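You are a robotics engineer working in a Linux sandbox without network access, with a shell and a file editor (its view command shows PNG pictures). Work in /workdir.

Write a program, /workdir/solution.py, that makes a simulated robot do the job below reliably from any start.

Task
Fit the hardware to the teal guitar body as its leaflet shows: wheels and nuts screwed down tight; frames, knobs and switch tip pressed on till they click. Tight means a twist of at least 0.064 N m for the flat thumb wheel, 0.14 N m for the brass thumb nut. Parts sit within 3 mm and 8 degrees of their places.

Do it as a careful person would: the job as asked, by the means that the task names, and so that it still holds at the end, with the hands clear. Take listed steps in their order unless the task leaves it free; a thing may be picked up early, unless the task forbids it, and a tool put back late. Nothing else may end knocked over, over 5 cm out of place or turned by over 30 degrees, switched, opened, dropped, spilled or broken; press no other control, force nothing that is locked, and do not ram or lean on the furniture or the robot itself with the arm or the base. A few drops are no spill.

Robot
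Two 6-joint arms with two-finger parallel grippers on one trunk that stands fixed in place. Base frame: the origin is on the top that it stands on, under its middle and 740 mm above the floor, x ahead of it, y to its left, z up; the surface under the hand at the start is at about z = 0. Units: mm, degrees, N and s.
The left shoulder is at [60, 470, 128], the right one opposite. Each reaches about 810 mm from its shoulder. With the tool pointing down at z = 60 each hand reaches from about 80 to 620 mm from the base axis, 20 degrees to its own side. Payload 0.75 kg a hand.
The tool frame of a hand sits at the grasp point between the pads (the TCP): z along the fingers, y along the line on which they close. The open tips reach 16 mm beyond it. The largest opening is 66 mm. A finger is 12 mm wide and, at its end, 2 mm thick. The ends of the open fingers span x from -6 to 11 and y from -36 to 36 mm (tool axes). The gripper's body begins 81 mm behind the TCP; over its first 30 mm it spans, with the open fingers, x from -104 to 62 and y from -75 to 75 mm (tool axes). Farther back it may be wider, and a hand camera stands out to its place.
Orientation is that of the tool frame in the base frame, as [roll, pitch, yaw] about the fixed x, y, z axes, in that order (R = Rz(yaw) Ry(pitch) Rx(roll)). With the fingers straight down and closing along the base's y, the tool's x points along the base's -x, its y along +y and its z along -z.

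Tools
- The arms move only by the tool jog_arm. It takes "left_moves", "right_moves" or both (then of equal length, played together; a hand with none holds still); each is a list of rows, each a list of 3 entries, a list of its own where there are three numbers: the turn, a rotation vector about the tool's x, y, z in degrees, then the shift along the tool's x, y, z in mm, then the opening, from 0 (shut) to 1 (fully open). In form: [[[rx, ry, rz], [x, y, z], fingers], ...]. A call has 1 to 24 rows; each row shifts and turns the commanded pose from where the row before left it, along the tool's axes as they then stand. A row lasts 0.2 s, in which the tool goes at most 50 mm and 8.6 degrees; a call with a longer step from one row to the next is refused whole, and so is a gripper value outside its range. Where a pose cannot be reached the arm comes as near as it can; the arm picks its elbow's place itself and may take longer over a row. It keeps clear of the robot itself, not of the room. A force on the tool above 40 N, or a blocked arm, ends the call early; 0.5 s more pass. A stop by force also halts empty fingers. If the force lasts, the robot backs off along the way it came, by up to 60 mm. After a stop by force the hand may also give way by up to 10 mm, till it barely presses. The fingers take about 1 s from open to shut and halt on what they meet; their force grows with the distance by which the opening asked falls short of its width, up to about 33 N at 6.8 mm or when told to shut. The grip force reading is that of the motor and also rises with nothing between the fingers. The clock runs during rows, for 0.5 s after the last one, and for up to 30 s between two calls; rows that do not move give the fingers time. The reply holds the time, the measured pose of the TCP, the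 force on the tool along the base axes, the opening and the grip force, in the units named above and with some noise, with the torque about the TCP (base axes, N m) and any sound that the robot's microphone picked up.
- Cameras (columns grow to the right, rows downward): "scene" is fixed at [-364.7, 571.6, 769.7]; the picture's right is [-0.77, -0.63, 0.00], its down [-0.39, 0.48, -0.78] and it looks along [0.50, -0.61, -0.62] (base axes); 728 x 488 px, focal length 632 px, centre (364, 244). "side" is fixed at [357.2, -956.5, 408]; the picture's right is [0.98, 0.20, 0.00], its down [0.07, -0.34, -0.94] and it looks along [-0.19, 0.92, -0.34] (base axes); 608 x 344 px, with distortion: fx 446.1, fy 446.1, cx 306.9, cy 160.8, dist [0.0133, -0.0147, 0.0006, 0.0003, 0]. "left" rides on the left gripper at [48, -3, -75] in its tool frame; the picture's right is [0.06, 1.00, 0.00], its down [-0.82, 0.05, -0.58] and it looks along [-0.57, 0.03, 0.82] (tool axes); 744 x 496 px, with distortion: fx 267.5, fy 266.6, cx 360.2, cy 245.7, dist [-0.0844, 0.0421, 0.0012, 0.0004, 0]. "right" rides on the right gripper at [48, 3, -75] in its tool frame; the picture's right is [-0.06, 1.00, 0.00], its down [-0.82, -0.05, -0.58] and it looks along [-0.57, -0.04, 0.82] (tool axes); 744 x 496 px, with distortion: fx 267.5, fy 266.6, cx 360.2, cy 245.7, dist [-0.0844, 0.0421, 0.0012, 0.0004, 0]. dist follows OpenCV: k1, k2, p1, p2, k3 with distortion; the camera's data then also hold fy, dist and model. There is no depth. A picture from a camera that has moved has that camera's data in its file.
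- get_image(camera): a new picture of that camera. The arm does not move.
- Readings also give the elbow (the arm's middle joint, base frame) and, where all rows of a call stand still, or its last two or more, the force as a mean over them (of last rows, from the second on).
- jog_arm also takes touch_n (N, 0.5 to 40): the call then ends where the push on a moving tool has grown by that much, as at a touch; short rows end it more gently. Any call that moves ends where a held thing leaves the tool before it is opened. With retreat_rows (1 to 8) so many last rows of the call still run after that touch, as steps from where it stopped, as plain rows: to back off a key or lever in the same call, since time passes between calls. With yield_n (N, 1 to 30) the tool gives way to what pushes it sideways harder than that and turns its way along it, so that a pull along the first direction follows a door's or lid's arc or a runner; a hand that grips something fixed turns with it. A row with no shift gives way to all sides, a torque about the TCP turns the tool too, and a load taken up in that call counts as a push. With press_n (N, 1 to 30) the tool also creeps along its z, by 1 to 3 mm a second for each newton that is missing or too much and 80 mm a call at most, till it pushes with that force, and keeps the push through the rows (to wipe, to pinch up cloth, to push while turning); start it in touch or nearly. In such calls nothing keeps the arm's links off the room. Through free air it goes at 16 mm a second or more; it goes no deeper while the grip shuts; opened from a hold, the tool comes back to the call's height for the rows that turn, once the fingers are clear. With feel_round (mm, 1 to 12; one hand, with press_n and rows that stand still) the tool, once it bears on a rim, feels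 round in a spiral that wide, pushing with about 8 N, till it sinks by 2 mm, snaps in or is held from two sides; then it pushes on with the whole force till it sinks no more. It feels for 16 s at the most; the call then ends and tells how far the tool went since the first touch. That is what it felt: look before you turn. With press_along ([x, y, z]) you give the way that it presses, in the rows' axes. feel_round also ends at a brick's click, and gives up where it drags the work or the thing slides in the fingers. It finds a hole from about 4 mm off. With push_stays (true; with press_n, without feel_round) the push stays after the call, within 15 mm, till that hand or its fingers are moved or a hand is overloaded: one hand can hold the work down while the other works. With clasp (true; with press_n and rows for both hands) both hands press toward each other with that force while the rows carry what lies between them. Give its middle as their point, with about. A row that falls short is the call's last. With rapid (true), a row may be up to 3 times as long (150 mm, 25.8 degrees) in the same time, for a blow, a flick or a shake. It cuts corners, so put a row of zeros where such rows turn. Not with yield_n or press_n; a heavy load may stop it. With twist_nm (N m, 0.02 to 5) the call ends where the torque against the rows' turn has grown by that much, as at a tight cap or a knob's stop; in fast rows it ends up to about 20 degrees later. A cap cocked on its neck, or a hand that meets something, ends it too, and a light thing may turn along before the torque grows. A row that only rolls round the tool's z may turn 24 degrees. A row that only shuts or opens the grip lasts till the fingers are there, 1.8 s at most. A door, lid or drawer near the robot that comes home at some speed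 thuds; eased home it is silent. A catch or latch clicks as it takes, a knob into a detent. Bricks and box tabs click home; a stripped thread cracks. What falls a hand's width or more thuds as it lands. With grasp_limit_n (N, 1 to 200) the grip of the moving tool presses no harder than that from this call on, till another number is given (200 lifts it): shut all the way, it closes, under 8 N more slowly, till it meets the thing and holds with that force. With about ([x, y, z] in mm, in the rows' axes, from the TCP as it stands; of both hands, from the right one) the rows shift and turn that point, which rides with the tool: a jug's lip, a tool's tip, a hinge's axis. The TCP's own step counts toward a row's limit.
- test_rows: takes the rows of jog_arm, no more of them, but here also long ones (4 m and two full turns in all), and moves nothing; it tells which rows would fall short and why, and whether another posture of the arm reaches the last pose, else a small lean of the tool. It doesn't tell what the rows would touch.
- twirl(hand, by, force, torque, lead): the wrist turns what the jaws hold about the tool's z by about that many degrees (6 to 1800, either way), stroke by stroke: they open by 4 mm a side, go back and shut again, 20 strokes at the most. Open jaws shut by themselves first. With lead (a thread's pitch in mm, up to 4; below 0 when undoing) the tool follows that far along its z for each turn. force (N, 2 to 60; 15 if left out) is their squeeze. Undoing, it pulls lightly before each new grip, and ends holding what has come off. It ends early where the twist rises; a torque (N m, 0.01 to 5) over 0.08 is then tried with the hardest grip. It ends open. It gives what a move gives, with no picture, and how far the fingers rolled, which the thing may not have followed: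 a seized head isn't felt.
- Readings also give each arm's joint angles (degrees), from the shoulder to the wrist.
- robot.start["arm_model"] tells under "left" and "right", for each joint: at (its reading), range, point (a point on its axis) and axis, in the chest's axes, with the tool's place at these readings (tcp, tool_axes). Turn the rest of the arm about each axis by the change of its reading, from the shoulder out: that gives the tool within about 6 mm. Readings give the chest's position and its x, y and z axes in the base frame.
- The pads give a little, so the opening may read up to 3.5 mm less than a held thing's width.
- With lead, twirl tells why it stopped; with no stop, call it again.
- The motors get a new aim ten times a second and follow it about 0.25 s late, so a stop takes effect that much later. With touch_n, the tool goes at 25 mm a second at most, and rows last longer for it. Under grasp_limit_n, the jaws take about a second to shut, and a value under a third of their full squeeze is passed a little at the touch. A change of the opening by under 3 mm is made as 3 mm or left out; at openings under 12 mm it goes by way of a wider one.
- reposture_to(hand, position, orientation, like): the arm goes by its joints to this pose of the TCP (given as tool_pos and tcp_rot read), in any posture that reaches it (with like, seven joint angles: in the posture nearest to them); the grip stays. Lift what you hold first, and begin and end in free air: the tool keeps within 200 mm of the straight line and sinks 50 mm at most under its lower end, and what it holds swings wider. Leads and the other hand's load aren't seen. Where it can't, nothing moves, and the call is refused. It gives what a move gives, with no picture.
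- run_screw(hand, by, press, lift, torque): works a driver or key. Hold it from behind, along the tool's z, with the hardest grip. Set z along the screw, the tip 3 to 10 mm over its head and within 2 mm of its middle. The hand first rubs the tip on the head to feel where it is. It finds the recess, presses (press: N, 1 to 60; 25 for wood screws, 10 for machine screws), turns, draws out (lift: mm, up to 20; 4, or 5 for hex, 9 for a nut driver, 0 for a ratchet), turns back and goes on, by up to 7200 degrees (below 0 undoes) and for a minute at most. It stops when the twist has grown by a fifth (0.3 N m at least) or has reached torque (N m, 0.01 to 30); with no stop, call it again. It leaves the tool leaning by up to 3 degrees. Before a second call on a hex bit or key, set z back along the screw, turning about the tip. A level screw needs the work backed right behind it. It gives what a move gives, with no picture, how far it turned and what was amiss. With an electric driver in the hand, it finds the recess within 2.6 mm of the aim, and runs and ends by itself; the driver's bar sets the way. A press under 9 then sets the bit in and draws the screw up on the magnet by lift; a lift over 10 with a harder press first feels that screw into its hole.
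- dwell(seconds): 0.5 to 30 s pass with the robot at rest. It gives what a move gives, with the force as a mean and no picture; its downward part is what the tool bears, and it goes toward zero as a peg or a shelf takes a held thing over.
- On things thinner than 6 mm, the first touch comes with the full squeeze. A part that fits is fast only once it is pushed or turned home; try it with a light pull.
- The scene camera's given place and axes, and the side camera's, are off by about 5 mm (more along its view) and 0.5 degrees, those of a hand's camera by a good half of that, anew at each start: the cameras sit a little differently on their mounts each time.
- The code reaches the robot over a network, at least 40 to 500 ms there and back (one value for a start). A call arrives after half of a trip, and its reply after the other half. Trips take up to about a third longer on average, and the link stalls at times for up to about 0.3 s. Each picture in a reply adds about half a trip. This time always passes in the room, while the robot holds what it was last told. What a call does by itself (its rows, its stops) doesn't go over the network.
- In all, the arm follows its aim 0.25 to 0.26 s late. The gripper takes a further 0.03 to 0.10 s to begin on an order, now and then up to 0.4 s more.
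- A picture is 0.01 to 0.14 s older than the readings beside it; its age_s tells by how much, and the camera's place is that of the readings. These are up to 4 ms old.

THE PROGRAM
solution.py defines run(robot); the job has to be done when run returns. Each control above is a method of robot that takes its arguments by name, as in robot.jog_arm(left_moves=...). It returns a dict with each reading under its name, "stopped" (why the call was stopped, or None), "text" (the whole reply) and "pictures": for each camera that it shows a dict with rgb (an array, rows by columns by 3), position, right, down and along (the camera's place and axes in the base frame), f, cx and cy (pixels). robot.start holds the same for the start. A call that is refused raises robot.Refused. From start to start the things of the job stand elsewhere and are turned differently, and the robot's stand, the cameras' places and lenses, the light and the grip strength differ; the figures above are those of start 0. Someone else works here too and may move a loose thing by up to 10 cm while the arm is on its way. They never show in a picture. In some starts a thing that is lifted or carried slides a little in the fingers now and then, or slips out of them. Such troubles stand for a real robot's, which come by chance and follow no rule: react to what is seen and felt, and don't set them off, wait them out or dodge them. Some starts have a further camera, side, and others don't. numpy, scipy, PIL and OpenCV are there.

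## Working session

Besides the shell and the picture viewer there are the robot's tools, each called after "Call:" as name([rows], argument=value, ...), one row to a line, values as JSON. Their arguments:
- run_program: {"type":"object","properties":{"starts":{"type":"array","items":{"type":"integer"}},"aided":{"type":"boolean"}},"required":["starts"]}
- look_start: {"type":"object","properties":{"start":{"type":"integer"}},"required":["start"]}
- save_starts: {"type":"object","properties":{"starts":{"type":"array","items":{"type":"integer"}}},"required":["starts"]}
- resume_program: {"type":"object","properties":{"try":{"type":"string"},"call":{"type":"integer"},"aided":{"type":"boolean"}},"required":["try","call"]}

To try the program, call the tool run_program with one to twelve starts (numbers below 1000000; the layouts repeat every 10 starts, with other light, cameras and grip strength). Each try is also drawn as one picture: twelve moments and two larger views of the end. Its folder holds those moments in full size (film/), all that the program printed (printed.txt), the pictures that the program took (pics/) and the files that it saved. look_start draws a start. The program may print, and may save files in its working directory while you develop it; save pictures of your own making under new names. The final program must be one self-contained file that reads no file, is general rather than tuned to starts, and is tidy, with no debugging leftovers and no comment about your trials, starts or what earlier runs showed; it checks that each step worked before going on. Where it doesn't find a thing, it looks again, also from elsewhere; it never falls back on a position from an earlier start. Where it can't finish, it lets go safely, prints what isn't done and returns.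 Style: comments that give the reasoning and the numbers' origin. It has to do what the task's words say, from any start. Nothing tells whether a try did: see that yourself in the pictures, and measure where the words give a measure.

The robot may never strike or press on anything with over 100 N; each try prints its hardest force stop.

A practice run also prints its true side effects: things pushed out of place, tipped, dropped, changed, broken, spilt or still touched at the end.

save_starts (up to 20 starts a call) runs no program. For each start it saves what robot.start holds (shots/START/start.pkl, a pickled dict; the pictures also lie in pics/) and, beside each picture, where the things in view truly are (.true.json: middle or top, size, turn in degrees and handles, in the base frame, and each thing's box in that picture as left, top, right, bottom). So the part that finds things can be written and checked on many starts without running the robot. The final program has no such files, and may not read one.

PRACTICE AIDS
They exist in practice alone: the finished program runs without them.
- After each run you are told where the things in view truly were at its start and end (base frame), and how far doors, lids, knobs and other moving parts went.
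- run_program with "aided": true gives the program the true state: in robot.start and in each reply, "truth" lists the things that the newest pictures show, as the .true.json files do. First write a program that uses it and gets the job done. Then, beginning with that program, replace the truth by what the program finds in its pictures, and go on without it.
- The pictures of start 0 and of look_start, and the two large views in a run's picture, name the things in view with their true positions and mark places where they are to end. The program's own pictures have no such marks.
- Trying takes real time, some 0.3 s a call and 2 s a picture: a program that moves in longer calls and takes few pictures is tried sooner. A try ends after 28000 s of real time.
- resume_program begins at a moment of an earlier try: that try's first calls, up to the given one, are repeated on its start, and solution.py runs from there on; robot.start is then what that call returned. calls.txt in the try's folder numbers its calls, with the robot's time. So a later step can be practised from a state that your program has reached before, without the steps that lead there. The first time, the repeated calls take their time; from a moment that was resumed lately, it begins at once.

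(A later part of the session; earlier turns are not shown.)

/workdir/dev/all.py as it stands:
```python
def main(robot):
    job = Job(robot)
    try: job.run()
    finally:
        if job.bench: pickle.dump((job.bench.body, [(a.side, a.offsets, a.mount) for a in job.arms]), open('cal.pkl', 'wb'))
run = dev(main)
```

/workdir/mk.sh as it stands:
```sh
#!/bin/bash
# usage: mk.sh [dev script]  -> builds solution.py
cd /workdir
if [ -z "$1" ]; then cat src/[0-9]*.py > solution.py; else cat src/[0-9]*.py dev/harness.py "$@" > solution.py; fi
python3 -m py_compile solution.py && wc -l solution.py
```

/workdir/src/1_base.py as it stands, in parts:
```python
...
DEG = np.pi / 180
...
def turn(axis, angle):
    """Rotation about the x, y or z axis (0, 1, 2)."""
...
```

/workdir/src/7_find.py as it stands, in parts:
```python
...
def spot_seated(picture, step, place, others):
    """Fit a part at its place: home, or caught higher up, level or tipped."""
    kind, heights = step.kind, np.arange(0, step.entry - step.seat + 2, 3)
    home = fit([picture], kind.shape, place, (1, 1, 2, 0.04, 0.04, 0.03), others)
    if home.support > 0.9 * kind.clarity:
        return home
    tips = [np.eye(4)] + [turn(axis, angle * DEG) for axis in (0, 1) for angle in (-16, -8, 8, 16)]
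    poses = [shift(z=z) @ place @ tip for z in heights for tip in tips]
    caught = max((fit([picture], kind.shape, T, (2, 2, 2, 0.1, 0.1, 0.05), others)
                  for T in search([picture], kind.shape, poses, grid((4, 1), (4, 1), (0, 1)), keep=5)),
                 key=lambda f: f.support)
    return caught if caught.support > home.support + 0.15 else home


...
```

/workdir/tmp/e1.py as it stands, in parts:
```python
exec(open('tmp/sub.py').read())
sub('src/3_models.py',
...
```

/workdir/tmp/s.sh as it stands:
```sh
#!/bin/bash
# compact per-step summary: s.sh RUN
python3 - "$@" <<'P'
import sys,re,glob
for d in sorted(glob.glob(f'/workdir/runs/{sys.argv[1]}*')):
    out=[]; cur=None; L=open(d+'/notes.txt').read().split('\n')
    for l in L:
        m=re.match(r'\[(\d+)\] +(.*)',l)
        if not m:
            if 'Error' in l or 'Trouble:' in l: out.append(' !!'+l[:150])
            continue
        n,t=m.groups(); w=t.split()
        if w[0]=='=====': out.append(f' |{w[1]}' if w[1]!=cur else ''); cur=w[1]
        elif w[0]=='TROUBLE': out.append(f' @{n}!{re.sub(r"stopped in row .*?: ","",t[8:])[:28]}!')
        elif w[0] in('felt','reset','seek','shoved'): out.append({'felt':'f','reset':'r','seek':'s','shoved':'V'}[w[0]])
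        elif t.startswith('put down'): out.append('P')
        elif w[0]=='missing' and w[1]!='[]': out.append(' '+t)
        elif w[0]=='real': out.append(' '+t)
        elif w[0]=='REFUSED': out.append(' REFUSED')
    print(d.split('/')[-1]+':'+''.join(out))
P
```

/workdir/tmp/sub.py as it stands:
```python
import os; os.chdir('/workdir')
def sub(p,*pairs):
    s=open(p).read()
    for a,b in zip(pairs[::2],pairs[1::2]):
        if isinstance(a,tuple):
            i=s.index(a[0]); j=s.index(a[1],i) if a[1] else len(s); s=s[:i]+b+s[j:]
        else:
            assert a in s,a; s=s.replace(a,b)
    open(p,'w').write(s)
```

View /workdir/tmp/a.png

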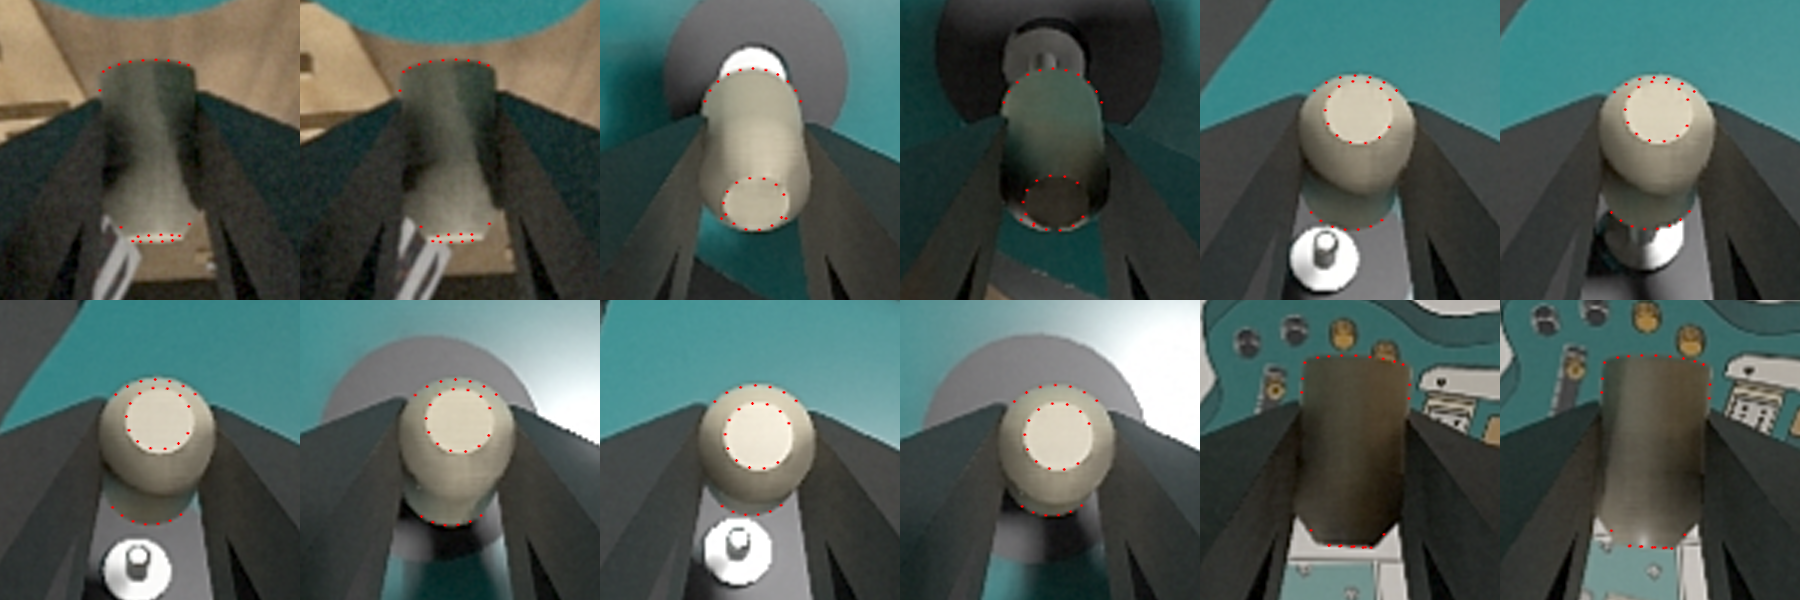

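```bash
cd /workdir; python3 - <<'E'
exec(open('tmp/sub.py').read())
sub('src/7_find.py','''    tips = [np.eye(4)] + [turn(axis, angle * DEG) for axis in (0, 1) for angle in (-16, -8, 8, 16)]
''','''    angles = (-16, -8, 8, 16) if kind.height < kind.width else ()   # a tall part would have toppled
    tips = [np.eye(4)] + [turn(axis, angle * DEG) for axis in (0, 1) for angle in angles]
''')
E
./mk.sh dev/all.py; grep -H -B2 -E "left the tool|not between" runs/0{19,20,21,22}*/notes.txt | grep -v "022_start22" | cut -c6-200 | head -50; time python3 tmp/t8.py | cut -c1-330
```

```text
2278 solution.py
019_start4/notes.txt-[801] at grip [0.14 0.35 1.46]
019_start4/notes.txt-[802] shut 31.2 [-0.31  0.4   0.25]
019_start4/notes.txt:[803]   <  row 3: the held thing left the tool [cmd=meas]
019_start4/notes.txt:[803] TROUBLE stopped in row 3 (left hand): the held thing left the tool

020_start4/notes.txt-[581] at grip [ 0.48 -0.16  0.52]
020_start4/notes.txt-[582] shut 17.5 [0.47 0.07 0.21]
020_start4/notes.txt:[583]   <  row 5: the held thing left the tool [cmd=meas]
020_start4/notes.txt:[583] TROUBLE stopped in row 5 (right hand): the held thing left the tool

021_start1/notes.txt-[448] at grip [ 0.07  0.18 -0.23]
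021_start1/notes.txt-[449] shut 18.2 [-0.54 -0.49 -0.68]
021_start1/notes.txt:[450]   <  row 5: the held thing left the tool [cmd=meas]
021_start1/notes.txt:[450] TROUBLE stopped in row 5 (right hand): the held thing left the tool

021_start1/notes.txt-[1218] spot (-2.94 -1.31 0.63|0.11 0.09 -0.00) z 42.5 0.76 106 T[230.0, -145.0] yaw -64.0 tilt 0 z [44.0, 60.0]
021_start1/notes.txt-[1221] at grip [-0.16 -0.08 -0.1 ]
021_start1/notes.txt:[1222] TROUBLE it is not between the fingers

021_start1/notes.txt-[1246] spot (1.69 -0.47 -0.09|0.01 -0.03 -0.00) z 43.4 0.82 105 T[230.0, -145.0] yaw -64.0 tilt 0 z [44.0, 60.0]
021_start1/notes.txt-[1249] at grip [-1.14 -0.01  0.63]
021_start1/notes.txt:[1250] TROUBLE it is not between the fingers

021_start1/notes.txt-[1274] spot (0.65 -0.24 0.06|0.17 -0.03 -0.00) z 43.6 0.85 105 T[230.0, -145.0] yaw -64.0 tilt 0 z [44.0, 60.0]
021_start1/notes.txt-[1277] at grip [-0.31  0.43  0.4 ]
021_start1/notes.txt:[1278] TROUBLE it is not between the fingers

021_start1/notes.txt-[1302] spot (-1.09 -0.14 0.49|0.21 0.01 -0.00) z 42.9 0.82 105 T[230.0, -145.0] yaw -64.0 tilt 0 z [44.0, 60.0]
021_start1/notes.txt-[1307] at grip [ 0.31 -0.03  0.07]
021_start1/notes.txt:[1308] TROUBLE it is not between the fingers

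021_start1/notes.txt-[1332] spot (-1.76 -0.90 0.29|0.27 -0.08 0.00) z 43.0 0.8 106 T[230.0, -145.0] yaw -64.0 tilt 0 z [44.0, 60.0]
021_start1/notes.txt-[1335] at grip [-0.67  0.56  0.64]
021_start1/notes.txt:[1336] TROUBLE it is not between the fingers

021_start1/notes.txt-[1380] spot (-2.02 -1.25 0.50|0.19 0.02 0.00) z 42.9 0.79 106 T[230.0, -145.0] yaw -64.0 tilt 0 z [44.0, 60.0]
021_start1/notes.txt-[1383] at grip [-0.16 -0.43 -0.23]
021_start1/notes.txt:[1384] TROUBLE it is not between the fingers

021_start1/notes.txt-[1408] spot (-1.14 0.94 0.07|0.28 0.01 -0.00) z 43.0 0.75 107 T[230.0, -145.0] yaw -64.0 tilt 0 z [44.0, 60.0]
021_start1/notes.txt-[1411] at grip [0.13 0.15 0.48]
021_start1/notes.txt:[1412] TROUBLE it is not between the fingers

021_start1/notes.txt-[1436] spot (-1.75 -0.99 -0.27|0.24 -0.00 0.00) z 42.6 0.75 106 T[230.0, -145.0] yaw -64.0 tilt 0 z [44.0, 60.0]
021_start1/notes.txt-[1439] at grip [-0.04  1.02  0.3 ]
021_start1/notes.txt:[1440] TROUBLE it is not between the fingers




start0: SPpl2(24,25) BPpl2(20,20) PFel1 PFel3(20,20) TWlr1 TWlr1 Ter2 Ber0 TNtr0 TNtr1 SRgl0 Pdl0 STpr12>[440,-420L]r8(40,50) BKbr0 BKbr1 GKbr0 GKbr1 6s
start11: SPpl0 BPpl2(20,20) PFel1 PFel4(20,20) TWlr1 TWlr1 Ter0 Be SHOVE[(139.5 -21.1 -0.4|-0.0 0.1 168.3) tool (140.1 -23.4 20.6|0.0 -25.0 105.3) op 32 span 14 0s]r4(25,25)>[179,-1]l7(20,20)>[150,60]r1 TNtr4>[510,-420]r0 TNtr5(20,20)>[270,-300]r0 SRgl0 Pdl0 STpr12>[510,-290L]r8(40,50) BKbr0 BKbr0 GKbr0 GKbr2(25,25) 19s
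start2: SPpl0 BPpl2(20,20) PFel1 PFer5(25,25) TWlr1 TWlr1 Ter0 Ber3(25,25) TNtr0 TNtr1 SRgl1 Pdl0 STpr9(45,45) BKbr0 BKbr1 GKbr0 GKbr0 3s
start13: SPpl0 BPpl3(20,20) PFel1 PFel4(21,20) TWlr1 TWlr1 Ter0 Ber5(30,30) TNtr1 TNtr1 SRgl0 Pdl0 STp SHOVE[(318.7 -393.6 6.2|90.0 0.0 -165.0) tool (318.8 -382.7 20.7|0.0 0.0 15.0) op 30 span 21 0s]r1>[279,-394L]r9(45,45) BKbr4(35,35) BKbr5(35,35) GKbr0 GKbr1 5s
start4: SPpl0 BPpl2(20,20) PFel1 PFel3(20,20) TWlr1 TWlr1 Ter0 Ber0 TNtr0 TNtr1 SRgl0 Pdl0 STpr10(45,45) BKbr0 BKbr1 GKbr0 GKbr3(20,20) 3s
start15: SPpl0 BPpl2(20,20) PFel1 PFel4(20,20) TWlr1 TWlr1 Ter0 Be SHOVE[(129.5 -140.6 -0.5|-0.0 0.4 156.3) tool (134.1 -135.3 18.1|-0.0 20.0 48.3) op 28 span 14 0s]r2(20,20)>[150,-201]r0 TNtr4(32,0) TNtr6>[510,-360]r0 SRgl0 Pdl0 STpr13(20,20)>[515,-351L]r8(40,50) BKbr0 BKbr0 GKbr0 GKbr0 13s
start6: SPpl0 BPpl4(20,20) PFel3(20,20) PFer8(35,35) TWlr1 TWlr1 Ter0 Be SHOVE[(89.3 -129.0 -0.9|-0.1 -0.2 155.8) tool (92.4 -127.3 20.5|0.0 -30.0 -149.2) op 36 span 14 0s]r6(30,30)>[129,-189]r1 TNtr0 TNtr4>[510,-360]r0 SRgl0 Pdl0 STpr12>[519,-365L]r8(40,50) BKbr0 BKbr4(30,30) GKbr0 GKbr0 12s
start17: SPpl0 BPp SHOVE[(27.3 145.2 -1.7|0.4 -0.5 34.3) tool (35.0 142.1 34.8|0.0 -55.0 159.3) op 65 span 38 0s]l9(55,55)>[107,265]l2(20,20) PFel1 PFel3 TWlr1 TWlr1 Ter0 Ber0 TNtr0 TNtr5>[330,-420]r0 SRgl1 Pdl0 STpr12>[505,-351L]r8(40,50) BKbr0 BKbr1 GKbr0 GKbr1 12s
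start8: SPpl6(35,35) BPp SHOVE[(97.7 297.8 -1.0|-0.3 0.0 13.3) tool (100.8 292.7 37.0|-0.0 15.0 -58.7) op 53 span 38 0s]l2>[138,278]l2(20,20) PFel1 PFel3(20,20) TWlr1 TWlr1 Ter0 Ber1 TNtr0 TNtr1 SRgl0 Pdl0 STpr20(45,45)>[441,-415L]r8(40,50) BKbr0 BKbr2(20,20) GKbr1 GKbr6(40,40) 7s
start19: SPp SHOVE[(60.8 272.8 -0.7|-0.1 0.1 21.2) tool (66.8 265.5 34.6|0.0 35.0 -50.8) op 53 span 38 0s]l3(35,35)>[121,273]l0 BPpl4(30,30) PFel1 PFel3(20,20) TWlr1 TWlr1 Ter1 Ber0 TNtr0 TNtr0 SRgl2 Pdl0 STp SHOVE[(97.8 -368.7 6.2|90.0 0.0 91.3) tool (112.2 -362.6 18.1|0.0 20.0 56.3) op 44 span 21 0s]r6(20,20)>[158,-329L]r9(45,
real	0m49.191s
user	1m23.712s
sys	0m1.347s
```

```bash
cd /workdir; cat > mk.sh <<'E'
#!/bin/bash
# usage: mk.sh [dev script]  -> builds solution.py (without a script: the final file, with the #D lines stripped)
cd /workdir
if [ -z "$1" ]; then cat src/[0-9]*.py | grep -v '#D$' > solution.py; else cat src/[0-9]*.py dev/harness.py "$@" > solution.py; fi
python3 -m py_compile solution.py && wc -l solution.py
E
./mk.sh; grep -n "note(\|#D\|keep(\|crop(" solution.py; awk 'length>110' solution.py | wc -l; awk 'length>120' solution.py | wc -l; ./mk.sh dev/all.py; rm -rf runs/0{02,03,04,05,07,08,09,10,11,12,13,14,15,16}_*/pics; (while true; do free -m | awk '/Mem/{print $3}'; sleep 20; done > tmp/mem.txt 2>&1 &)
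```

```text
2156 solution.py
19
0
2278 solution.py
```

Call:
run_program(starts=[30,33,37,39,32,34,41,46], aided=true)

```text
start 30: the program ran to its end; ended at 1520 s after 1033 calls; force stops 0; side effects: none; picture: runs/023_start30/film.png
truly, at the start (base frame, mm): silver pickup middle [85.0, 195.0, 17.0], turned 68.0 degrees; black pickup middle [299.0, 231.0, 17.0], turned -29.0 degrees; silver bridge middle [535.0, -346.0, 7.0], turned 93.0 degrees; black tailpiece middle [77.0, -309.0, 6.0], turned -106.0 degrees; black switch ring middle [432.0, 236.0, 16.0], turned -91.0 degrees; white pickguard middle [432.0, 341.0, 16.0], turned -91.0 degrees; cream pickup frame middle [195.0, 278.0, 5.0], turned -61.0 degrees; cream pickup frame middle [315.0, 328.0, 5.0], turned -68.0 degrees; flat thumb wheel middle [363.0, -298.0, 15.0], turned -94.0 degrees; brass thumb nut middle [266.0, -422.0, 6.0], turned -98.0 degrees; flat thumb wheel middle [418.0, -302.0, 15.0], turned -94.0 degrees; brass thumb nut middle [332.0, -426.0, 12.0], turned 137.0 degrees; gold guitar knob middle [191.0, -454.0, 8.0], turned -104.0 degrees; gold guitar knob middle [245.0, -258.0, 8.0], turned -179.0 degrees; black guitar knob middle [138.0, -103.0, 8.0], turned 57.0 degrees; black guitar knob middle [520.0, -270.0, 8.0], turned 73.0 degrees
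truly, at the end (base frame, mm): silver pickup middle [338.0, 26.0, 41.0], turned -91.0 degrees; black pickup middle [337.0, -61.0, 41.0], turned -89.0 degrees; silver bridge middle [337.0, -107.0, 59.0], turned 89.0 degrees; black tailpiece middle [336.0, -155.0, 51.0], turned -91.0 degrees; black switch ring middle [429.0, 95.0, 44.0], turned -47.0 degrees; white pickguard middle [263.0, 41.0, 51.0], turned -91.0 degrees; cream pickup frame middle [337.0, -61.0, 47.0], turned 91.0 degrees; cream pickup frame middle [338.0, 25.0, 47.0], turned -91.0 degrees; flat thumb wheel middle [374.0, -107.0, 49.0], turned -66.0 degrees; brass thumb nut middle [377.0, -155.0, 63.0], turned -88.0 degrees; flat thumb wheel middle [300.0, -106.0, 49.0], turned -64.0 degrees; brass thumb nut middle [295.0, -154.0, 63.0], turned 155.0 degrees; gold guitar knob middle [227.0, -95.0, 52.0], turned -30.0 degrees; gold guitar knob middle [247.0, -50.0, 52.0], turned -180.0 degrees; black guitar knob middle [253.0, -190.0, 52.0], turned 13.0 degrees; black guitar knob middle [229.0, -144.0, 52.0], turned 103.0 degrees

start 33: the program ran to its end; ended at 1169 s after 800 calls; force stops 0; side effects: none; picture: runs/023_start33/film.png
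truly, at the start (base frame, mm): silver pickup middle [136.0, 221.0, 17.0], turned -84.0 degrees; black pickup middle [259.0, 302.0, 17.0], turned -7.0 degrees; silver bridge middle [537.0, -322.0, 7.0], turned -69.0 degrees; black tailpiece middle [242.0, -353.0, 6.0], turned -96.0 degrees; black switch ring middle [435.0, 235.0, 16.0], turned -93.0 degrees; white pickguard middle [438.0, 340.0, 16.0], turned -93.0 degrees; cream pickup frame middle [345.0, 242.0, 5.0], turned -91.0 degrees; cream pickup frame middle [566.0, 279.0, 5.0], turned 84.0 degrees; flat thumb wheel middle [365.0, -305.0, 15.0], turned -90.0 degrees; brass thumb nut middle [283.0, -399.0, 6.0], turned 103.0 degrees; flat thumb wheel middle [420.0, -305.0, 15.0], turned -90.0 degrees; brass thumb nut middle [231.0, -453.0, 6.0], turned 74.0 degrees; gold guitar knob middle [133.0, -142.0, 8.0], turned 61.0 degrees; gold guitar knob middle [291.0, -302.0, 8.0], turned -88.0 degrees; black guitar knob middle [9.0, -281.0, 8.0], turned -73.0 degrees; black guitar knob middle [36.0, -175.0, 8.0], turned -143.0 degrees
truly, at the end (base frame, mm): silver pickup middle [338.0, 26.0, 41.0], turned -90.0 degrees; black pickup middle [337.0, -60.0, 41.0], turned -90.0 degrees; silver bridge middle [337.0, -107.0, 59.0], turned -91.0 degrees; black tailpiece middle [336.0, -155.0, 51.0], turned -90.0 degrees; black switch ring middle [428.0, 95.0, 44.0], turned -49.0 degrees; white pickguard middle [263.0, 40.0, 51.0], turned -91.0 degrees; cream pickup frame middle [338.0, 25.0, 47.0], turned -90.0 degrees; cream pickup frame middle [338.0, -61.0, 47.0], turned 91.0 degrees; flat thumb wheel middle [374.0, -107.0, 49.0], turned -69.0 degrees; brass thumb nut middle [296.0, -155.0, 63.0], turned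 129.0 degrees; flat thumb wheel middle [300.0, -107.0, 49.0], turned -55.0 degrees; brass thumb nut middle [378.0, -155.0, 63.0], turned 94.0 degrees; gold guitar knob middle [133.0, -142.0, 8.0], turned 61.0 degrees; gold guitar knob middle [291.0, -302.0, 8.0], turned -88.0 degrees; black guitar knob middle [9.0, -281.0, 8.0], turned -73.0 degrees; black guitar knob middle [36.0, -175.0, 8.0], turned -143.0 degrees
Stopped at the switch tip: it lies where no hand can take it.
Not fitted: switch tip, black knob, black knob, gold knob, gold knob

start 37: the program ran to its end; ended at 1474 s after 1024 calls; force stops 0; side effects: none; picture: runs/023_start37/film.png
truly, at the start (base frame, mm): silver pickup middle [244.0, 285.0, 17.0], turned -107.0 degrees; black pickup middle [29.0, 142.0, 17.0], turned -146.0 degrees; silver bridge middle [254.0, -284.0, 7.0], turned -100.0 degrees; black tailpiece middle [256.0, -332.0, 6.0], turned -89.0 degrees; black switch ring middle [453.0, 262.0, 16.0], turned -96.0 degrees; white pickguard middle [463.0, 366.0, 16.0], turned -96.0 degrees; cream pickup frame middle [352.0, 229.0, 5.0], turned -86.0 degrees; cream pickup frame middle [336.0, 323.0, 5.0], turned -174.0 degrees; flat thumb wheel middle [377.0, -333.0, 15.0], turned -80.0 degrees; brass thumb nut middle [72.0, -223.0, 6.0], turned 127.0 degrees; flat thumb wheel middle [432.0, -324.0, 15.0], turned -80.0 degrees; brass thumb nut middle [423.0, -446.0, 12.0], turned -120.0 degrees; gold guitar knob middle [546.0, -351.0, 8.0], turned -14.0 degrees; gold guitar knob middle [268.0, -444.0, 8.0], turned -33.0 degrees; black guitar knob middle [151.0, -120.0, 8.0], turned 11.0 degrees; black guitar knob middle [189.0, -380.0, 8.0], turned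 -100.0 degrees
truly, at the end (base frame, mm): silver pickup middle [337.0, 24.0, 41.0], turned -91.0 degrees; black pickup middle [335.0, -62.0, 41.0], turned 90.0 degrees; silver bridge middle [334.0, -109.0, 59.0], turned -91.0 degrees; black tailpiece middle [332.0, -156.0, 51.0], turned -91.0 degrees; black switch ring middle [429.0, 93.0, 44.0], turned -140.0 degrees; white pickguard middle [262.0, 40.0, 51.0], turned -92.0 degrees; cream pickup frame middle [335.0, -62.0, 47.0], turned 91.0 degrees; cream pickup frame middle [337.0, 24.0, 47.0], turned -91.0 degrees; flat thumb wheel middle [371.0, -109.0, 49.0], turned -68.0 degrees; brass thumb nut middle [374.0, -157.0, 63.0], turned -174.0 degrees; flat thumb wheel middle [297.0, -107.0, 49.0], turned -55.0 degrees; brass thumb nut middle [292.0, -155.0, 63.0], turned -69.0 degrees; gold guitar knob middle [245.0, -50.0, 52.0], turned 149.0 degrees; gold guitar knob middle [224.0, -95.0, 52.0], turned 42.0 degrees; black guitar knob middle [226.0, -144.0, 52.0], turned 87.0 degrees; black guitar knob middle [249.0, -190.0, 52.0], turned -70.0 degrees

start 39: the program ran to its end; ended at 1396 s after 961 calls; force stops 0; side effects: none; picture: runs/023_start39/film.png
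truly, at the start (base frame, mm): silver pickup middle [64.0, 274.0, 17.0], turned 21.0 degrees; black pickup middle [87.0, 90.0, 17.0], turned -35.0 degrees; silver bridge middle [501.0, -380.0, 7.0], turned 24.0 degrees; black tailpiece middle [116.0, -132.0, 6.0], turned 70.0 degrees; black switch ring middle [504.0, 258.0, 16.0], turned -111.0 degrees; white pickguard middle [540.0, 356.0, 16.0], turned -111.0 degrees; cream pickup frame middle [289.0, 255.0, 5.0], turned 94.0 degrees; cream pickup frame middle [240.0, 384.0, 5.0], turned 112.0 degrees; flat thumb wheel middle [334.0, -330.0, 15.0], turned -93.0 degrees; brass thumb nut middle [319.0, -426.0, 12.0], turned 142.0 degrees; flat thumb wheel middle [389.0, -333.0, 15.0], turned -93.0 degrees; brass thumb nut middle [387.0, -266.0, 6.0], turned -103.0 degrees; gold guitar knob middle [257.0, -292.0, 8.0], turned -178.0 degrees; gold guitar knob middle [303.0, -266.0, 8.0], turned -24.0 degrees; black guitar knob middle [478.0, -459.0, 8.0], turned -63.0 degrees; black guitar knob middle [140.0, -280.0, 8.0], turned -59.0 degrees
truly, at the end (base frame, mm): silver pickup middle [337.0, 24.0, 41.0], turned 88.0 degrees; black pickup middle [335.0, -62.0, 41.0], turned 90.0 degrees; silver bridge middle [334.0, -109.0, 59.0], turned 89.0 degrees; black tailpiece middle [333.0, -156.0, 51.0], turned 88.0 degrees; black switch ring middle [430.0, 92.0, 44.0], turned -25.0 degrees; white pickguard middle [263.0, 40.0, 51.0], turned -92.0 degrees; cream pickup frame middle [338.0, 24.0, 47.0], turned 88.0 degrees; cream pickup frame middle [335.0, -62.0, 47.0], turned -89.0 degrees; flat thumb wheel middle [297.0, -107.0, 49.0], turned -64.0 degrees; brass thumb nut middle [374.0, -157.0, 63.0], turned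 -147.0 degrees; flat thumb wheel middle [371.0, -109.0, 49.0], turned -70.0 degrees; brass thumb nut middle [292.0, -155.0, 63.0], turned -95.0 degrees; gold guitar knob middle [225.0, -95.0, 52.0], turned 64.0 degrees; gold guitar knob middle [246.0, -50.0, 52.0], turned -37.0 degrees; black guitar knob middle [226.0, -144.0, 52.0], turned 9.0 degrees; black guitar knob middle [249.0, -190.0, 52.0], turned -1.0 degrees

start 32: the program ran to its end; ended at 3105 s after 2849 calls; force stops 0; side effects: none; picture: runs/023_start32/film.png
truly, at the start (base frame, mm): silver pickup middle [120.0, 267.0, 17.0], turned -97.0 degrees; black pickup middle [390.0, 264.0, 17.0], turned 2.0 degrees; silver bridge middle [71.0, -316.0, 7.0], turned -71.0 degrees; black tailpiece middle [250.0, -329.0, 6.0], turned -86.0 degrees; black switch ring middle [496.0, 251.0, 16.0], turned -88.0 degrees; white pickguard middle [490.0, 356.0, 16.0], turned -88.0 degrees; cream pickup frame middle [109.0, -3.0, 5.0], turned -113.0 degrees; cream pickup frame middle [276.0, 237.0, 5.0], turned -67.0 degrees; flat thumb wheel middle [365.0, -305.0, 15.0], turned -90.0 degrees; brass thumb nut middle [328.0, -373.0, 6.0], turned 16.0 degrees; flat thumb wheel middle [420.0, -305.0, 15.0], turned -90.0 degrees; brass thumb nut middle [180.0, -263.0, 6.0], turned -74.0 degrees; gold guitar knob middle [520.0, -454.0, 8.0], turned 127.0 degrees; gold guitar knob middle [136.0, -186.0, 8.0], turned -154.0 degrees; black guitar knob middle [545.0, -349.0, 8.0], turned 35.0 degrees; black guitar knob middle [183.0, -383.0, 8.0], turned 148.0 degrees
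truly, at the end (base frame, mm): silver pickup middle [340.0, 27.0, 41.0], turned -90.0 degrees; black pickup middle [339.0, -59.0, 41.0], turned -91.0 degrees; silver bridge middle [362.0, -124.0, 49.0], turned 31.0 degrees; black tailpiece middle [339.0, -153.0, 51.0], turned -90.0 degrees; black switch ring middle [496.0, 251.0, 16.0], turned -88.0 degrees; white pickguard middle [490.0, 356.0, 16.0], turned -88.0 degrees; cream pickup frame middle [340.0, -58.0, 47.0], turned 90.0 degrees; cream pickup frame middle [340.0, 28.0, 47.0], turned -90.0 degrees; flat thumb wheel middle [376.0, -104.0, 49.0], turned -70.0 degrees; brass thumb nut middle [328.0, -373.0, 6.0], turned 16.0 degrees; flat thumb wheel middle [302.0, -104.0, 49.0], turned -58.0 degrees; brass thumb nut middle [180.0, -263.0, 6.0], turned -74.0 degrees; gold guitar knob middle [520.0, -454.0, 8.0], turned 127.0 degrees; gold guitar knob middle [136.0, -186.0, 8.0], turned -154.0 degrees; black guitar knob middle [545.0, -349.0, 8.0], turned 35.0 degrees; black guitar knob middle [183.0, -383.0, 8.0], turned 148.0 degrees
Stopped at the bridge: it is nowhere to be seen.
Not fitted: bridge, thumb nut, thumb nut, switch ring, pickguard, switch tip, black knob, black knob, gold knob, gold knob

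start 34: the program ran to its end; ended at 1213 s after 910 calls; force stops 0; side effects: none; picture: runs/023_start34/film.png
truly, at the start (base frame, mm): silver pickup middle [112.0, 203.0, 17.0], turned 78.0 degrees; black pickup middle [263.0, 373.0, 17.0], turned -59.0 degrees; silver bridge middle [294.0, -290.0, 7.0], turned -63.0 degrees; black tailpiece middle [551.0, -361.0, 6.0], turned 5.0 degrees; black switch ring middle [479.0, 267.0, 16.0], turned -116.0 degrees; white pickguard middle [524.0, 362.0, 16.0], turned -116.0 degrees; cream pickup frame middle [354.0, 309.0, 5.0], turned 6.0 degrees; cream pickup frame middle [218.0, 280.0, 5.0], turned 65.0 degrees; flat thumb wheel middle [381.0, -333.0, 15.0], turned -91.0 degrees; brass thumb nut middle [206.0, -387.0, 6.0], turned 111.0 degrees; flat thumb wheel middle [436.0, -333.0, 15.0], turned -91.0 degrees; brass thumb nut middle [437.0, -433.0, 12.0], turned 139.0 degrees; gold guitar knob middle [118.0, -204.0, 8.0], turned 89.0 degrees; gold guitar knob middle [45.0, -307.0, 8.0], turned 28.0 degrees; black guitar knob middle [311.0, -416.0, 8.0], turned 12.0 degrees; black guitar knob middle [152.0, -317.0, 8.0], turned 23.0 degrees
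truly, at the end (base frame, mm): silver pickup middle [340.0, 27.0, 41.0], turned -90.0 degrees; black pickup middle [338.0, -59.0, 41.0], turned 91.0 degrees; silver bridge middle [338.0, -105.0, 59.0], turned -91.0 degrees; black tailpiece middle [337.0, -154.0, 51.0], turned 89.0 degrees; black switch ring middle [430.0, 96.0, 44.0], turned 138.0 degrees; white pickguard middle [264.0, 42.0, 51.0], turned -91.0 degrees; cream pickup frame middle [338.0, -59.0, 47.0], turned -88.0 degrees; cream pickup frame middle [339.0, 27.0, 47.0], turned 90.0 degrees; flat thumb wheel middle [375.0, -106.0, 49.0], turned -64.0 degrees; brass thumb nut middle [378.0, -154.0, 63.0], turned 108.0 degrees; flat thumb wheel middle [301.0, -105.0, 49.0], turned -59.0 degrees; brass thumb nut middle [296.0, -153.0, 63.0], turned 122.0 degrees; gold guitar knob middle [248.0, -48.0, 52.0], turned 105.0 degrees; gold guitar knob middle [228.0, -94.0, 52.0], turned -43.0 degrees; black guitar knob middle [230.0, -143.0, 52.0], turned 57.0 degrees; black guitar knob middle [254.0, -188.0, 52.0], turned 22.0 degrees

start 41: the program ran to its end; ended at 1357 s after 878 calls; force stops 0; side effects: none; picture: runs/023_start41/film.png
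truly, at the start (base frame, mm): silver pickup middle [317.0, 229.0, 17.0], turned -28.0 degrees; black pickup middle [203.0, 268.0, 17.0], turned -9.0 degrees; silver bridge middle [135.0, -20.0, 7.0], turned 168.0 degrees; black tailpiece middle [255.0, -274.0, 6.0], turned -74.0 degrees; black switch ring middle [450.0, 240.0, 16.0], turned -90.0 degrees; white pickguard middle [448.0, 345.0, 16.0], turned -90.0 degrees; cream pickup frame middle [558.0, 315.0, 5.0], turned 170.0 degrees; cream pickup frame middle [293.0, 336.0, 5.0], turned -142.0 degrees; flat thumb wheel middle [355.0, -311.0, 15.0], turned -92.0 degrees; brass thumb nut middle [544.0, -246.0, 6.0], turned -36.0 degrees; flat thumb wheel middle [410.0, -313.0, 15.0], turned -92.0 degrees; brass thumb nut middle [72.0, -254.0, 6.0], turned 99.0 degrees; gold guitar knob middle [604.0, -350.0, 8.0], turned -155.0 degrees; gold guitar knob middle [47.0, -192.0, 8.0], turned -124.0 degrees; black guitar knob middle [133.0, -267.0, 8.0], turned -155.0 degrees; black guitar knob middle [521.0, -364.0, 8.0], turned -93.0 degrees
truly, at the end (base frame, mm): silver pickup middle [339.0, 28.0, 41.0], turned 90.0 degrees; black pickup middle [339.0, -59.0, 41.0], turned -89.0 degrees; silver bridge middle [339.0, -105.0, 59.0], turned -90.0 degrees; black tailpiece middle [339.0, -154.0, 51.0], turned 90.0 degrees; black switch ring middle [450.0, 240.0, 16.0], turned -90.0 degrees; white pickguard middle [448.0, 345.0, 16.0], turned -90.0 degrees; cream pickup frame middle [339.0, -59.0, 47.0], turned -90.0 degrees; cream pickup frame middle [339.0, 27.0, 47.0], turned -90.0 degrees; flat thumb wheel middle [376.0, -105.0, 49.0], turned -67.0 degrees; brass thumb nut middle [363.0, -160.0, 63.0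], turned -97.0 degrees; flat thumb wheel middle [302.0, -105.0, 49.0], turned -52.0 degrees; brass thumb nut middle [298.0, -153.0, 63.0], turned 168.0 degrees; gold guitar knob middle [604.0, -350.0, 8.0], turned -155.0 degrees; gold guitar knob middle [47.0, -192.0, 8.0], turned -124.0 degrees; black guitar knob middle [133.0, -267.0, 8.0], turned -155.0 degrees; black guitar knob middle [521.0, -364.0, 8.0], turned -93.0 degrees
Stopped at the thumb nut: it is not between the fingers.
Not fitted: thumb nut, switch ring, pickguard, switch tip, black knob, black knob, gold knob, gold knob

start 46: the program ran to its end; ended at 1329 s after 975 calls; force stops 0; side effects: none; picture: runs/023_start46/film.png
truly, at the start (base frame, mm): silver pickup middle [227.0, 369.0, 17.0], turned 91.0 degrees; black pickup middle [566.0, 329.0, 17.0], turned 13.0 degrees; silver bridge middle [89.0, -123.0, 7.0], turned 156.0 degrees; black tailpiece middle [322.0, -268.0, 6.0], turned -101.0 degrees; black switch ring middle [367.0, 238.0, 16.0], turned -116.0 degrees; white pickguard middle [411.0, 333.0, 16.0], turned -116.0 degrees; cream pickup frame middle [113.0, 111.0, 5.0], turned -130.0 degrees; cream pickup frame middle [69.0, 235.0, 5.0], turned -50.0 degrees; flat thumb wheel middle [362.0, -347.0, 15.0], turned -82.0 degrees; brass thumb nut middle [516.0, -291.0, 6.0], turned -20.0 degrees; flat thumb wheel middle [416.0, -339.0, 15.0], turned -82.0 degrees; brass thumb nut middle [556.0, -419.0, 6.0], turned -85.0 degrees; gold guitar knob middle [155.0, -223.0, 8.0], turned -96.0 degrees; gold guitar knob middle [285.0, -445.0, 8.0], turned -165.0 degrees; black guitar knob middle [27.0, -316.0, 8.0], turned 139.0 degrees; black guitar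 knob middle [267.0, -354.0, 8.0], turned -40.0 degrees
truly, at the end (base frame, mm): silver pickup middle [338.0, 26.0, 41.0], turned 91.0 degrees; black pickup middle [338.0, -60.0, 41.0], turned 89.0 degrees; silver bridge middle [338.0, -107.0, 59.0], turned 90.0 degrees; black tailpiece middle [338.0, -155.0, 51.0], turned -91.0 degrees; black switch ring middle [428.0, 96.0, 44.0], turned -40.0 degrees; white pickguard middle [263.0, 40.0, 51.0], turned -91.0 degrees; cream pickup frame middle [338.0, -61.0, 47.0], turned 88.0 degrees; cream pickup frame middle [338.0, 25.0, 47.0], turned 92.0 degrees; flat thumb wheel middle [375.0, -107.0, 49.0], turned -67.0 degrees; brass thumb nut middle [379.0, -155.0, 63.0], turned 26.0 degrees; flat thumb wheel middle [301.0, -106.0, 49.0], turned -39.0 degrees; brass thumb nut middle [297.0, -154.0, 63.0], turned -92.0 degrees; gold guitar knob middle [248.0, -50.0, 52.0], turned -64.0 degrees; gold guitar knob middle [228.0, -96.0, 52.0], turned -103.0 degrees; black guitar knob middle [255.0, -190.0, 52.0], turned -147.0 degrees; black guitar knob middle [231.0, -145.0, 52.0], turned 3.0 degrees
```

```bash
cd /workdir; sort -n tmp/mem.txt | tail -1; pkill -f "free -m"; pkill sleep; bash tmp/s.sh 023 | cut -c1-600; echo; awk '/===== 9/{p=1} p' runs/023_start41/notes.txt | grep -v "cand\|rack" | cut -c1-170 | head -70
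```

```text
2048
023_start30: |0 |1 @179!the held thing left the tool!s |2 |3 |4 |5 |6Vs |7 |8 |9 |10 |11 |12P |13 |14 |15f |16 real 996 cpu 70
023_start32: |0 @157!it did not go onto its place! |1 |2 |3 |4 |5 |6 |7 @507!it does not sit in its place!ssss @724!it is nowhere to be seen!ss @901!it is nowhere to be seen!ss @1078!it is nowhere to be seen!ss @1255!it is nowhere to be seen!ss @1432!it is nowhere to be seen!ss @1609!it is nowhere to be seen!ss @1786!it is nowhere to be seen!ss @1963!it is nowhere to be seen!ss @2140!it is nowhere to be seen!ss @2317!it is nowhere to be seen!ss @2494!it is nowhere to be seen!ss @2671!it is nowhere to be seen!ss @2848!it is nowhere to be seen! real 1774 cpu 377
023_start33: |0 |1f @190!it did not go onto its place! |2 |3 |4 |5 |6s |7 |8 |9 |10f |11 |12 @780!it lies where no hand can ta! @782!it lies where no hand can ta! @784!it lies where no hand can ta! @786!it lies where no hand can ta! @788!it lies where no hand can ta! @790!it lies where no hand can ta! @792!it lies where no hand can ta! @793!it lies where no hand can ta! @794!it lies where no hand can ta! @795!it lies where no hand can ta! @796!it lies where no hand can ta! @797!it lies where no hand can ta! @798!it lies where no hand can ta! @799!it lies where no hand can ta! real 781 cpu 59
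023_start34: |0 |1 |2 |3 |4 |5 |6 |7 |8 |9 |10 |11 |12f |13 |14 |15 |16 real 864 cpu 60
023_start37: |0 |1Vs |2 |3 |4 |5 |6 |7 |8 |9Pf |10f |11 |12P @884!the held thing left the tool! |13 |14 |15f |16f real 980 cpu 73
023_start39: |0Vs |1 |2 |3 |4 |5 |6 |7 |8 |9 |10rf |11f |12Vs |13 |14 |15s @908!it did not go onto its place! |16f real 965 cpu 69
023_start41: |0s |1 |2 |3 |4 |5 |6 |7Vs |8P |9P @737!it is not between the finger! @748!it is not between the finger! @759!it is not between the finger! @771!it is not between the finger! @782!it is not between the finger! @793!it is not between the finger! @795!the held thing left the tool! @806!it is not between the finger! @817!it is not between the finger! @828!it is not between the finger! @839!it is not between the finger! @850!it is not between the finger! @861!it is not between the finger! @872!it is not between the finger! real 815 cpu 71
023_start46: |0 |1 |2 |3 |4 |5 |6 |7Vs |8 |9s |10f |11 |12P |13 |14f |15 |16rf real 953 cpu 74

[679] ===== 9 thumb nut  
[680] plan thumb nut right 5.7 (548.2 -241.4 0.0|0.0 -0.0 -0.0) tool (548.2 -249.3 17.6|0.0 25.0 -90.0) regrip (270.0 -300.0 0.0|0.0 0.0 -75.0)
[682] spot (-2.08 -1.64 1.21|0.01 -0.01 -0.00) z 1.2 1.09 52 T[544.0, -246.0] yaw -36.0 tilt 0 z [0.0, 12.0]
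[684] spot (0.06 0.13 0.93|0.01 -0.01 -0.00) z 2.2 1.11 52 T[544.0, -246.0] yaw -36.0 tilt 0 z [0.0, 12.0]
[689] at grip [-0.1  -0.08 -0.06]
[690] shut 17.6 [-0.19 -0.19 -0.35]
[692] in hand (-0.85 0.00 -0.43|-0.03 0.40 -0.01) 1.0 35 w 17.6
[694] in hand (-0.10 0.02 0.04|0.00 0.06 -0.00) 1.0 35 w 17.6
[698]     lower 5.1 [0.27 0.05 1.85] [ 1.4 -1.1  6.3]
[700]     lower 5.1 [0.26 0.06 1.58] [-1.04  1.42 11.4 ]
[700] put down (270.0 -300.0 0.0|0.0 0.0 -75.0) sunk -1.6
[704] plan thumb nut right 0.5 (270.3 -299.9 0.0|0.0 0.0 -75.0) tool (272.9 -298.4 19.2|0.0 0.0 30.0) fit 
[706] spot (1.40 -2.82 -0.12|0.11 -0.01 -0.00) z -0.1 1.03 72 T[264.0, -302.0] yaw 70.0 tilt 0 z [0.0, 12.0]
[708] spot (-0.29 0.05 0.56|0.05 0.02 -0.00) z 0.4 1.01 74 T[264.0, -302.0] yaw 70.0 tilt 0 z [0.0, 12.0]
[711] at grip [-0.27  0.01 -0.5 ]
[712] shut 17.9 [-1.1  -0.39 -0.74]
[715] in hand (0.18 -0.05 0.50|0.09 0.34 0.01) 0.96 47 w 17.9
[715]   body (-2.10 -2.94 2.32|-0.36 -0.23 0.24) 0.73 132
[717] in hand (0.18 -0.05 0.48|0.08 0.25 0.01) 0.95 94 w 17.9
[717]   body (-0.27 -0.25 -0.50|0.21 -0.13 0.16) 0.77 111
[719] in hand (0.20 -0.05 0.44|0.04 0.24 0.01) 0.93 141 w 17.9
[719]   body (0.03 -0.22 -0.02|-0.02 0.02 -0.04) 0.88 82
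[721] hover [-0.42  0.47  3.49]
[722]     lower 7.0 [-1.01  0.28 -1.54] [ 0.7 -0.6  6.8]
[724]     lower 7.0 [-0.7   0.65 -1.81] [2.01 1.26 8.38]
[724] lowered [-0.7   0.65 -1.81] of 2.8 T[377.0, -151.0] yaw 86.0 tilt 1 z [66.0, 78.0]
[726] pull [-2.73 -2.59  0.16] [-1.1 -0.5 -1.8]
[731]   body (3.91 0.82 -2.24|0.47 0.13 -0.38) 0.99 107
[731] regrip [-8.09 -2.56 -4.88] T[368.0, -156.0] yaw -80.0 tilt 34 z [55.0, 79.0]
[736]   again [ 0.63  0.74 -0.43]
[737] TROUBLE it is not between the fingers
[741] ===== 9 thumb nut  placed
[743]   body (0.28 -0.33 -0.55|0.17 0.01 -0.06) 0.99 118
[743] regrip [  0.91  -2.4  -26.64] T[365.0, -160.0] yaw -95.0 tilt 0 z [57.0, 69.0]
[747]   again [ 0.29  0.31 -0.67]
[748] TROUBLE it is not between the fingers
[752] ===== 9 thumb nut  placed
[754]   body (0.05 -0.04 -0.58|0.17 -0.00 0.00) 0.99 121
[754] regrip [  1.75   0.5  -30.43] T[365.0, -160.0] yaw -95.0 tilt 0 z [57.0, 69.0]
[758]   again [-0.31 -0.06  0.01]
[759] TROUBLE it is not between the fingers
[763] ===== 9 thumb nut  placed
[765]   body (-0.05 -0.13 -0.56|0.17 0.09 -0.05) 0.99 114
[765] regrip [  0.98  -0.63 -27.72] T[363.0, -160.0] yaw -97.0 tilt 0 z [57.0, 69.0]
[770]   again [-0.12  0.58  0.33]
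[771] TROUBLE it is not between the fingers
[775] ===== 9 thumb nut  placed
[777]   body (-0.13 0.12 -0.60|0.16 0.01 0.03) 0.98 123
[777] regrip [  1.29  -1.44 -28.64] T[363.0, -160.0] yaw -97.0 tilt 0 z [57.0, 69.0]
[781]   again [ 0.15  0.7  -0.54]
[782] TROUBLE it is not between the fingers
[786] ===== 9 thumb nut  placed
[788]   body (0.17 -0.05 -0.27|0.18 -0.01 -0.01) 0.99 122
[788] regrip [  0.79  -1.18 -27.81] T[363.0, -160.0] yaw -97.0 tilt 0 z [57.0, 69.0]
[792]   again [0.3  0.52 0.66]
[793] TROUBLE it is not between the fingers
[795]   <  row 2: the held thing left the tool [cmd=meas]
[795] TROUBLE stopped in row 2 (right hand): the held thing left the tool
[799] ===== 9 thumb nut  placed
[801]   body (0.01 -0.14 -0.39|0.16 -0.02 0.05) 0.98 120
[801] regrip [  2.09  -0.23 -28.39] T[363.0, -160.0] yaw -97.0 tilt 0 z [57.0, 69.0]
[805]   again [-0.45 -0.7  -0.8 ]
[806] TROUBLE it is not between the fingers
[810] ===== 9 thumb nut  placed
[812]   body (-0.08 -0.24 -0.65|0.15 0.05 -0.06) 0.99 117
[812] regrip [  1.72   0.4  -28.69] T[363.0, -160.0] yaw -97.0 tilt 0 z [57.0, 69.0]
[816]   again [-0.42 -0.49 -0.31]
[817] TROUBLE it is not between the fingers
[821] ===== 9 thumb nut  placed
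[823]   body (-0.29 0.03 -0.57|0.17 0.04 0.04) 1.0 119
```

```bash
cd /workdir; awk '/===== 7/{p=1} p' runs/023_start32/notes.txt | grep -v "rack" | cut -c1-190 | head -70; awk '/===== 12/{p=1} p' runs/023_start33/notes.txt | head -8 | cut -c1-200; grep "cand switch tip" runs/023_start33/notes.txt
```

```text
[471] ===== 7 bridge  
[472] plan bridge right 2.6 (71.9 -320.0 -0.8|-0.2 -0.0 109.9) tool (79.2 -317.3 17.6|0.0 24.8 19.9) fit 
[474] spot (-4.63 18.09 0.50|-0.07 0.00 3.11) z -0.3 0.58 128 T[120.0, -292.0] yaw -67.0 tilt 0 z [0.0, 14.0]
[476] spot (0.17 2.36 -1.17|-0.02 0.00 0.04) z -1.5 0.59 128 T[120.0, -292.0] yaw -67.0 tilt 0 z [0.0, 14.0]
[479] at grip [ 1.01 -0.06  0.15]
[480] shut 13.0 [ 0.42 -0.79 -0.35]
[483] in hand (-0.63 0.06 0.62|-0.08 0.13 0.18) 0.44 105 w 13.0
[483]   body (-0.70 -0.02 0.46|0.15 -0.03 0.07) 0.99 214
[485] in hand (-1.32 0.02 1.39|-0.07 -0.51 0.13) 0.46 210 w 13.0
[485]   body (0.25 0.51 0.19|-0.01 0.04 -0.00) 0.99 167
[487] in hand (-1.62 0.04 1.66|-0.09 -0.67 0.17) 0.47 315 w 13.0
[487]   body (-0.29 -0.39 0.15|0.02 0.00 0.02) 0.99 163
[488] hover [-0.91  0.61  3.42]
[489]     lower 7.0 [-0.32 -0.2  -2.85] [-0.7  0.1  5. ]
[491]     lower 7.0 [ 0.42 -1.86 -9.43] [-3.39 -0.83  5.28]
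[492]     lower 7.0 [ -0.15   1.24 -14.47] [4.1 3.6 6. ]
[494]     lower 7.0 [  0.84  -1.69 -20.9 ] [-5.27 -2.32  4.63]
[494] lowered [  0.79  -2.52 -20.9 ] of 12.9 T[369.0, -106.0] yaw -89.0 tilt 27 z [43.0, 96.0]
[498]   body (-0.10 -0.23 0.41|-0.12 -0.06 -0.02) 0.99 165
[498] inspect (-0.07 -0.70 -2.51|0.36 -0.05 0.03) 0.32 128 T[362.0, -124.0] yaw 31.0 tilt 90 z [42.0, 56.0]
[501]   body (-1.36 -1.05 -0.16|0.02 -0.10 0.05) 1.0 245
[501] inspect (3.94 -1.80 13.30|-1.72 -0.62 -0.71) 0.43 171 T[362.0, -124.0] yaw 31.0 tilt 90 z [42.0, 56.0]
[504]   body (2.00 0.15 -0.25|-0.08 0.01 0.06) 0.96 173
[504] inspect (0.08 -0.12 -1.88|0.66 0.18 -0.01) 0.25 158 T[362.0, -124.0] yaw 31.0 tilt 90 z [42.0, 56.0]
[507]   body (-1.11 0.63 -0.10|-0.01 -0.07 -0.00) 0.96 163
[507] inspect (-0.10 0.11 -0.19|-0.51 -0.12 -0.01) 0.26 128 T[362.0, -124.0] yaw 31.0 tilt 90 z [42.0, 56.0]
[507] TROUBLE it does not sit in its place
[509] ===== 7 bridge  
[510]   body (-0.07 -0.35 -0.02|-0.04 -0.07 -0.02) 0.95 199
[510] inspect (0.20 0.07 0.90|-1.40 0.21 -0.31) 0.32 128 T[362.0, -124.0] yaw 31.0 tilt 90 z [42.0, 56.0]
[513]   body (-1.02 -0.14 -0.03|-0.01 -0.08 -0.05) 0.98 245
[513] inspect (-0.09 -0.26 -0.33|-0.19 0.59 -0.66) 0.26 160 T[362.0, -124.0] yaw 31.0 tilt 90 z [42.0, 56.0]
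[516]   body (2.03 -0.16 -0.14|-0.09 0.04 0.09) 0.95 172
[516] inspect (-0.04 -0.25 -1.07|0.28 -0.13 0.93) 0.21 159 T[362.0, -124.0] yaw 31.0 tilt 90 z [42.0, 56.0]
[519]   body (-0.93 0.62 -0.09|-0.04 -0.09 -0.03) 0.96 151
[519] inspect (0.30 0.16 -0.54|-0.71 0.24 -0.08) 0.29 128 T[362.0, -124.0] yaw 31.0 tilt 90 z [42.0, 56.0]
[534] seek bridge [] T[362.0, -124.0] yaw 31.0 tilt 90 z [42.0, 56.0]
[549] seek bridge [] T[362.0, -124.0] yaw 31.0 tilt 90 z [42.0, 56.0]
[644] seek bridge [] T[362.0, -124.0] yaw 31.0 tilt 90 z [42.0, 56.0]
[724] seek bridge [] T[362.0, -124.0] yaw 31.0 tilt 90 z [42.0, 56.0]
[724] TROUBLE it is nowhere to be seen
[726] ===== 7 bridge  
[821] seek bridge [] T[362.0, -124.0] yaw 31.0 tilt 90 z [42.0, 56.0]
[901] seek bridge [] T[362.0, -124.0] yaw 31.0 tilt 90 z [42.0, 56.0]
[901] TROUBLE it is nowhere to be seen
[903] ===== 7 bridge  
[998] seek bridge [] T[362.0, -124.0] yaw 31.0 tilt 90 z [42.0, 56.0]
[1078] seek bridge [] T[362.0, -124.0] yaw 31.0 tilt 90 z [42.0, 56.0]
[1078] TROUBLE it is nowhere to be seen
[1080] ===== 7 bridge  
[1175] seek bridge [] T[362.0, -124.0] yaw 31.0 tilt 90 z [42.0, 56.0]
[1255] seek bridge [] T[362.0, -124.0] yaw 31.0 tilt 90 z [42.0, 56.0]
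[1255] TROUBLE it is nowhere to be seen
[1257] ===== 7 bridge  
[1352] seek bridge [] T[362.0, -124.0] yaw 31.0 tilt 90 z [42.0, 56.0]
[1432] seek bridge [] T[362.0, -124.0] yaw 31.0 tilt 90 z [42.0, 56.0]
[1432] TROUBLE it is nowhere to be seen
[1434] ===== 7 bridge  
[1529] seek bridge [] T[362.0, -124.0] yaw 31.0 tilt 90 z [42.0, 56.0]
[1609] seek bridge [] T[362.0, -124.0] yaw 31.0 tilt 90 z [42.0, 56.0]
[1609] TROUBLE it is nowhere to be seen
[1611] ===== 7 bridge  
[1615]   < test_rows right hand would fall short: row 10 (row 10: the arm is stretched; short by 7.0 mm and 1.0 degrees; another posture of the arm reaches the last pose)
[1706] seek bridge [] T[362.0, -124.0] yaw 31.0 tilt 90 z [42.0, 56.0]
[1786] seek bridge [] T[362.0, -124.0] yaw 31.0 tilt 90 z [42.0, 56.0]
[1786] TROUBLE it is nowhere to be seen
[1788] ===== 7 bridge  
[1883] seek bridge [] T[362.0, -124.0] yaw 31.0 tilt 90 z [42.0, 56.0]
[1963] seek bridge [] T[362.0, -124.0] yaw 31.0 tilt 90 z [42.0, 56.0]
[1963] TROUBLE it is nowhere to be seen
[780] ===== 12 switch tip  
[780] TROUBLE it lies where no hand can take it
[782] ===== 12 switch tip  
[782] TROUBLE it lies where no hand can take it
[784] ===== 12 switch tip  
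[784] TROUBLE it lies where no hand can take it
[786] ===== 12 switch tip  
[786] TROUBLE it lies where no hand can take it
[131]    cand switch tip (321.3 -393.4 6.2|90.0 0.0 -164.7) 0.82 0.05 0.4 4
```

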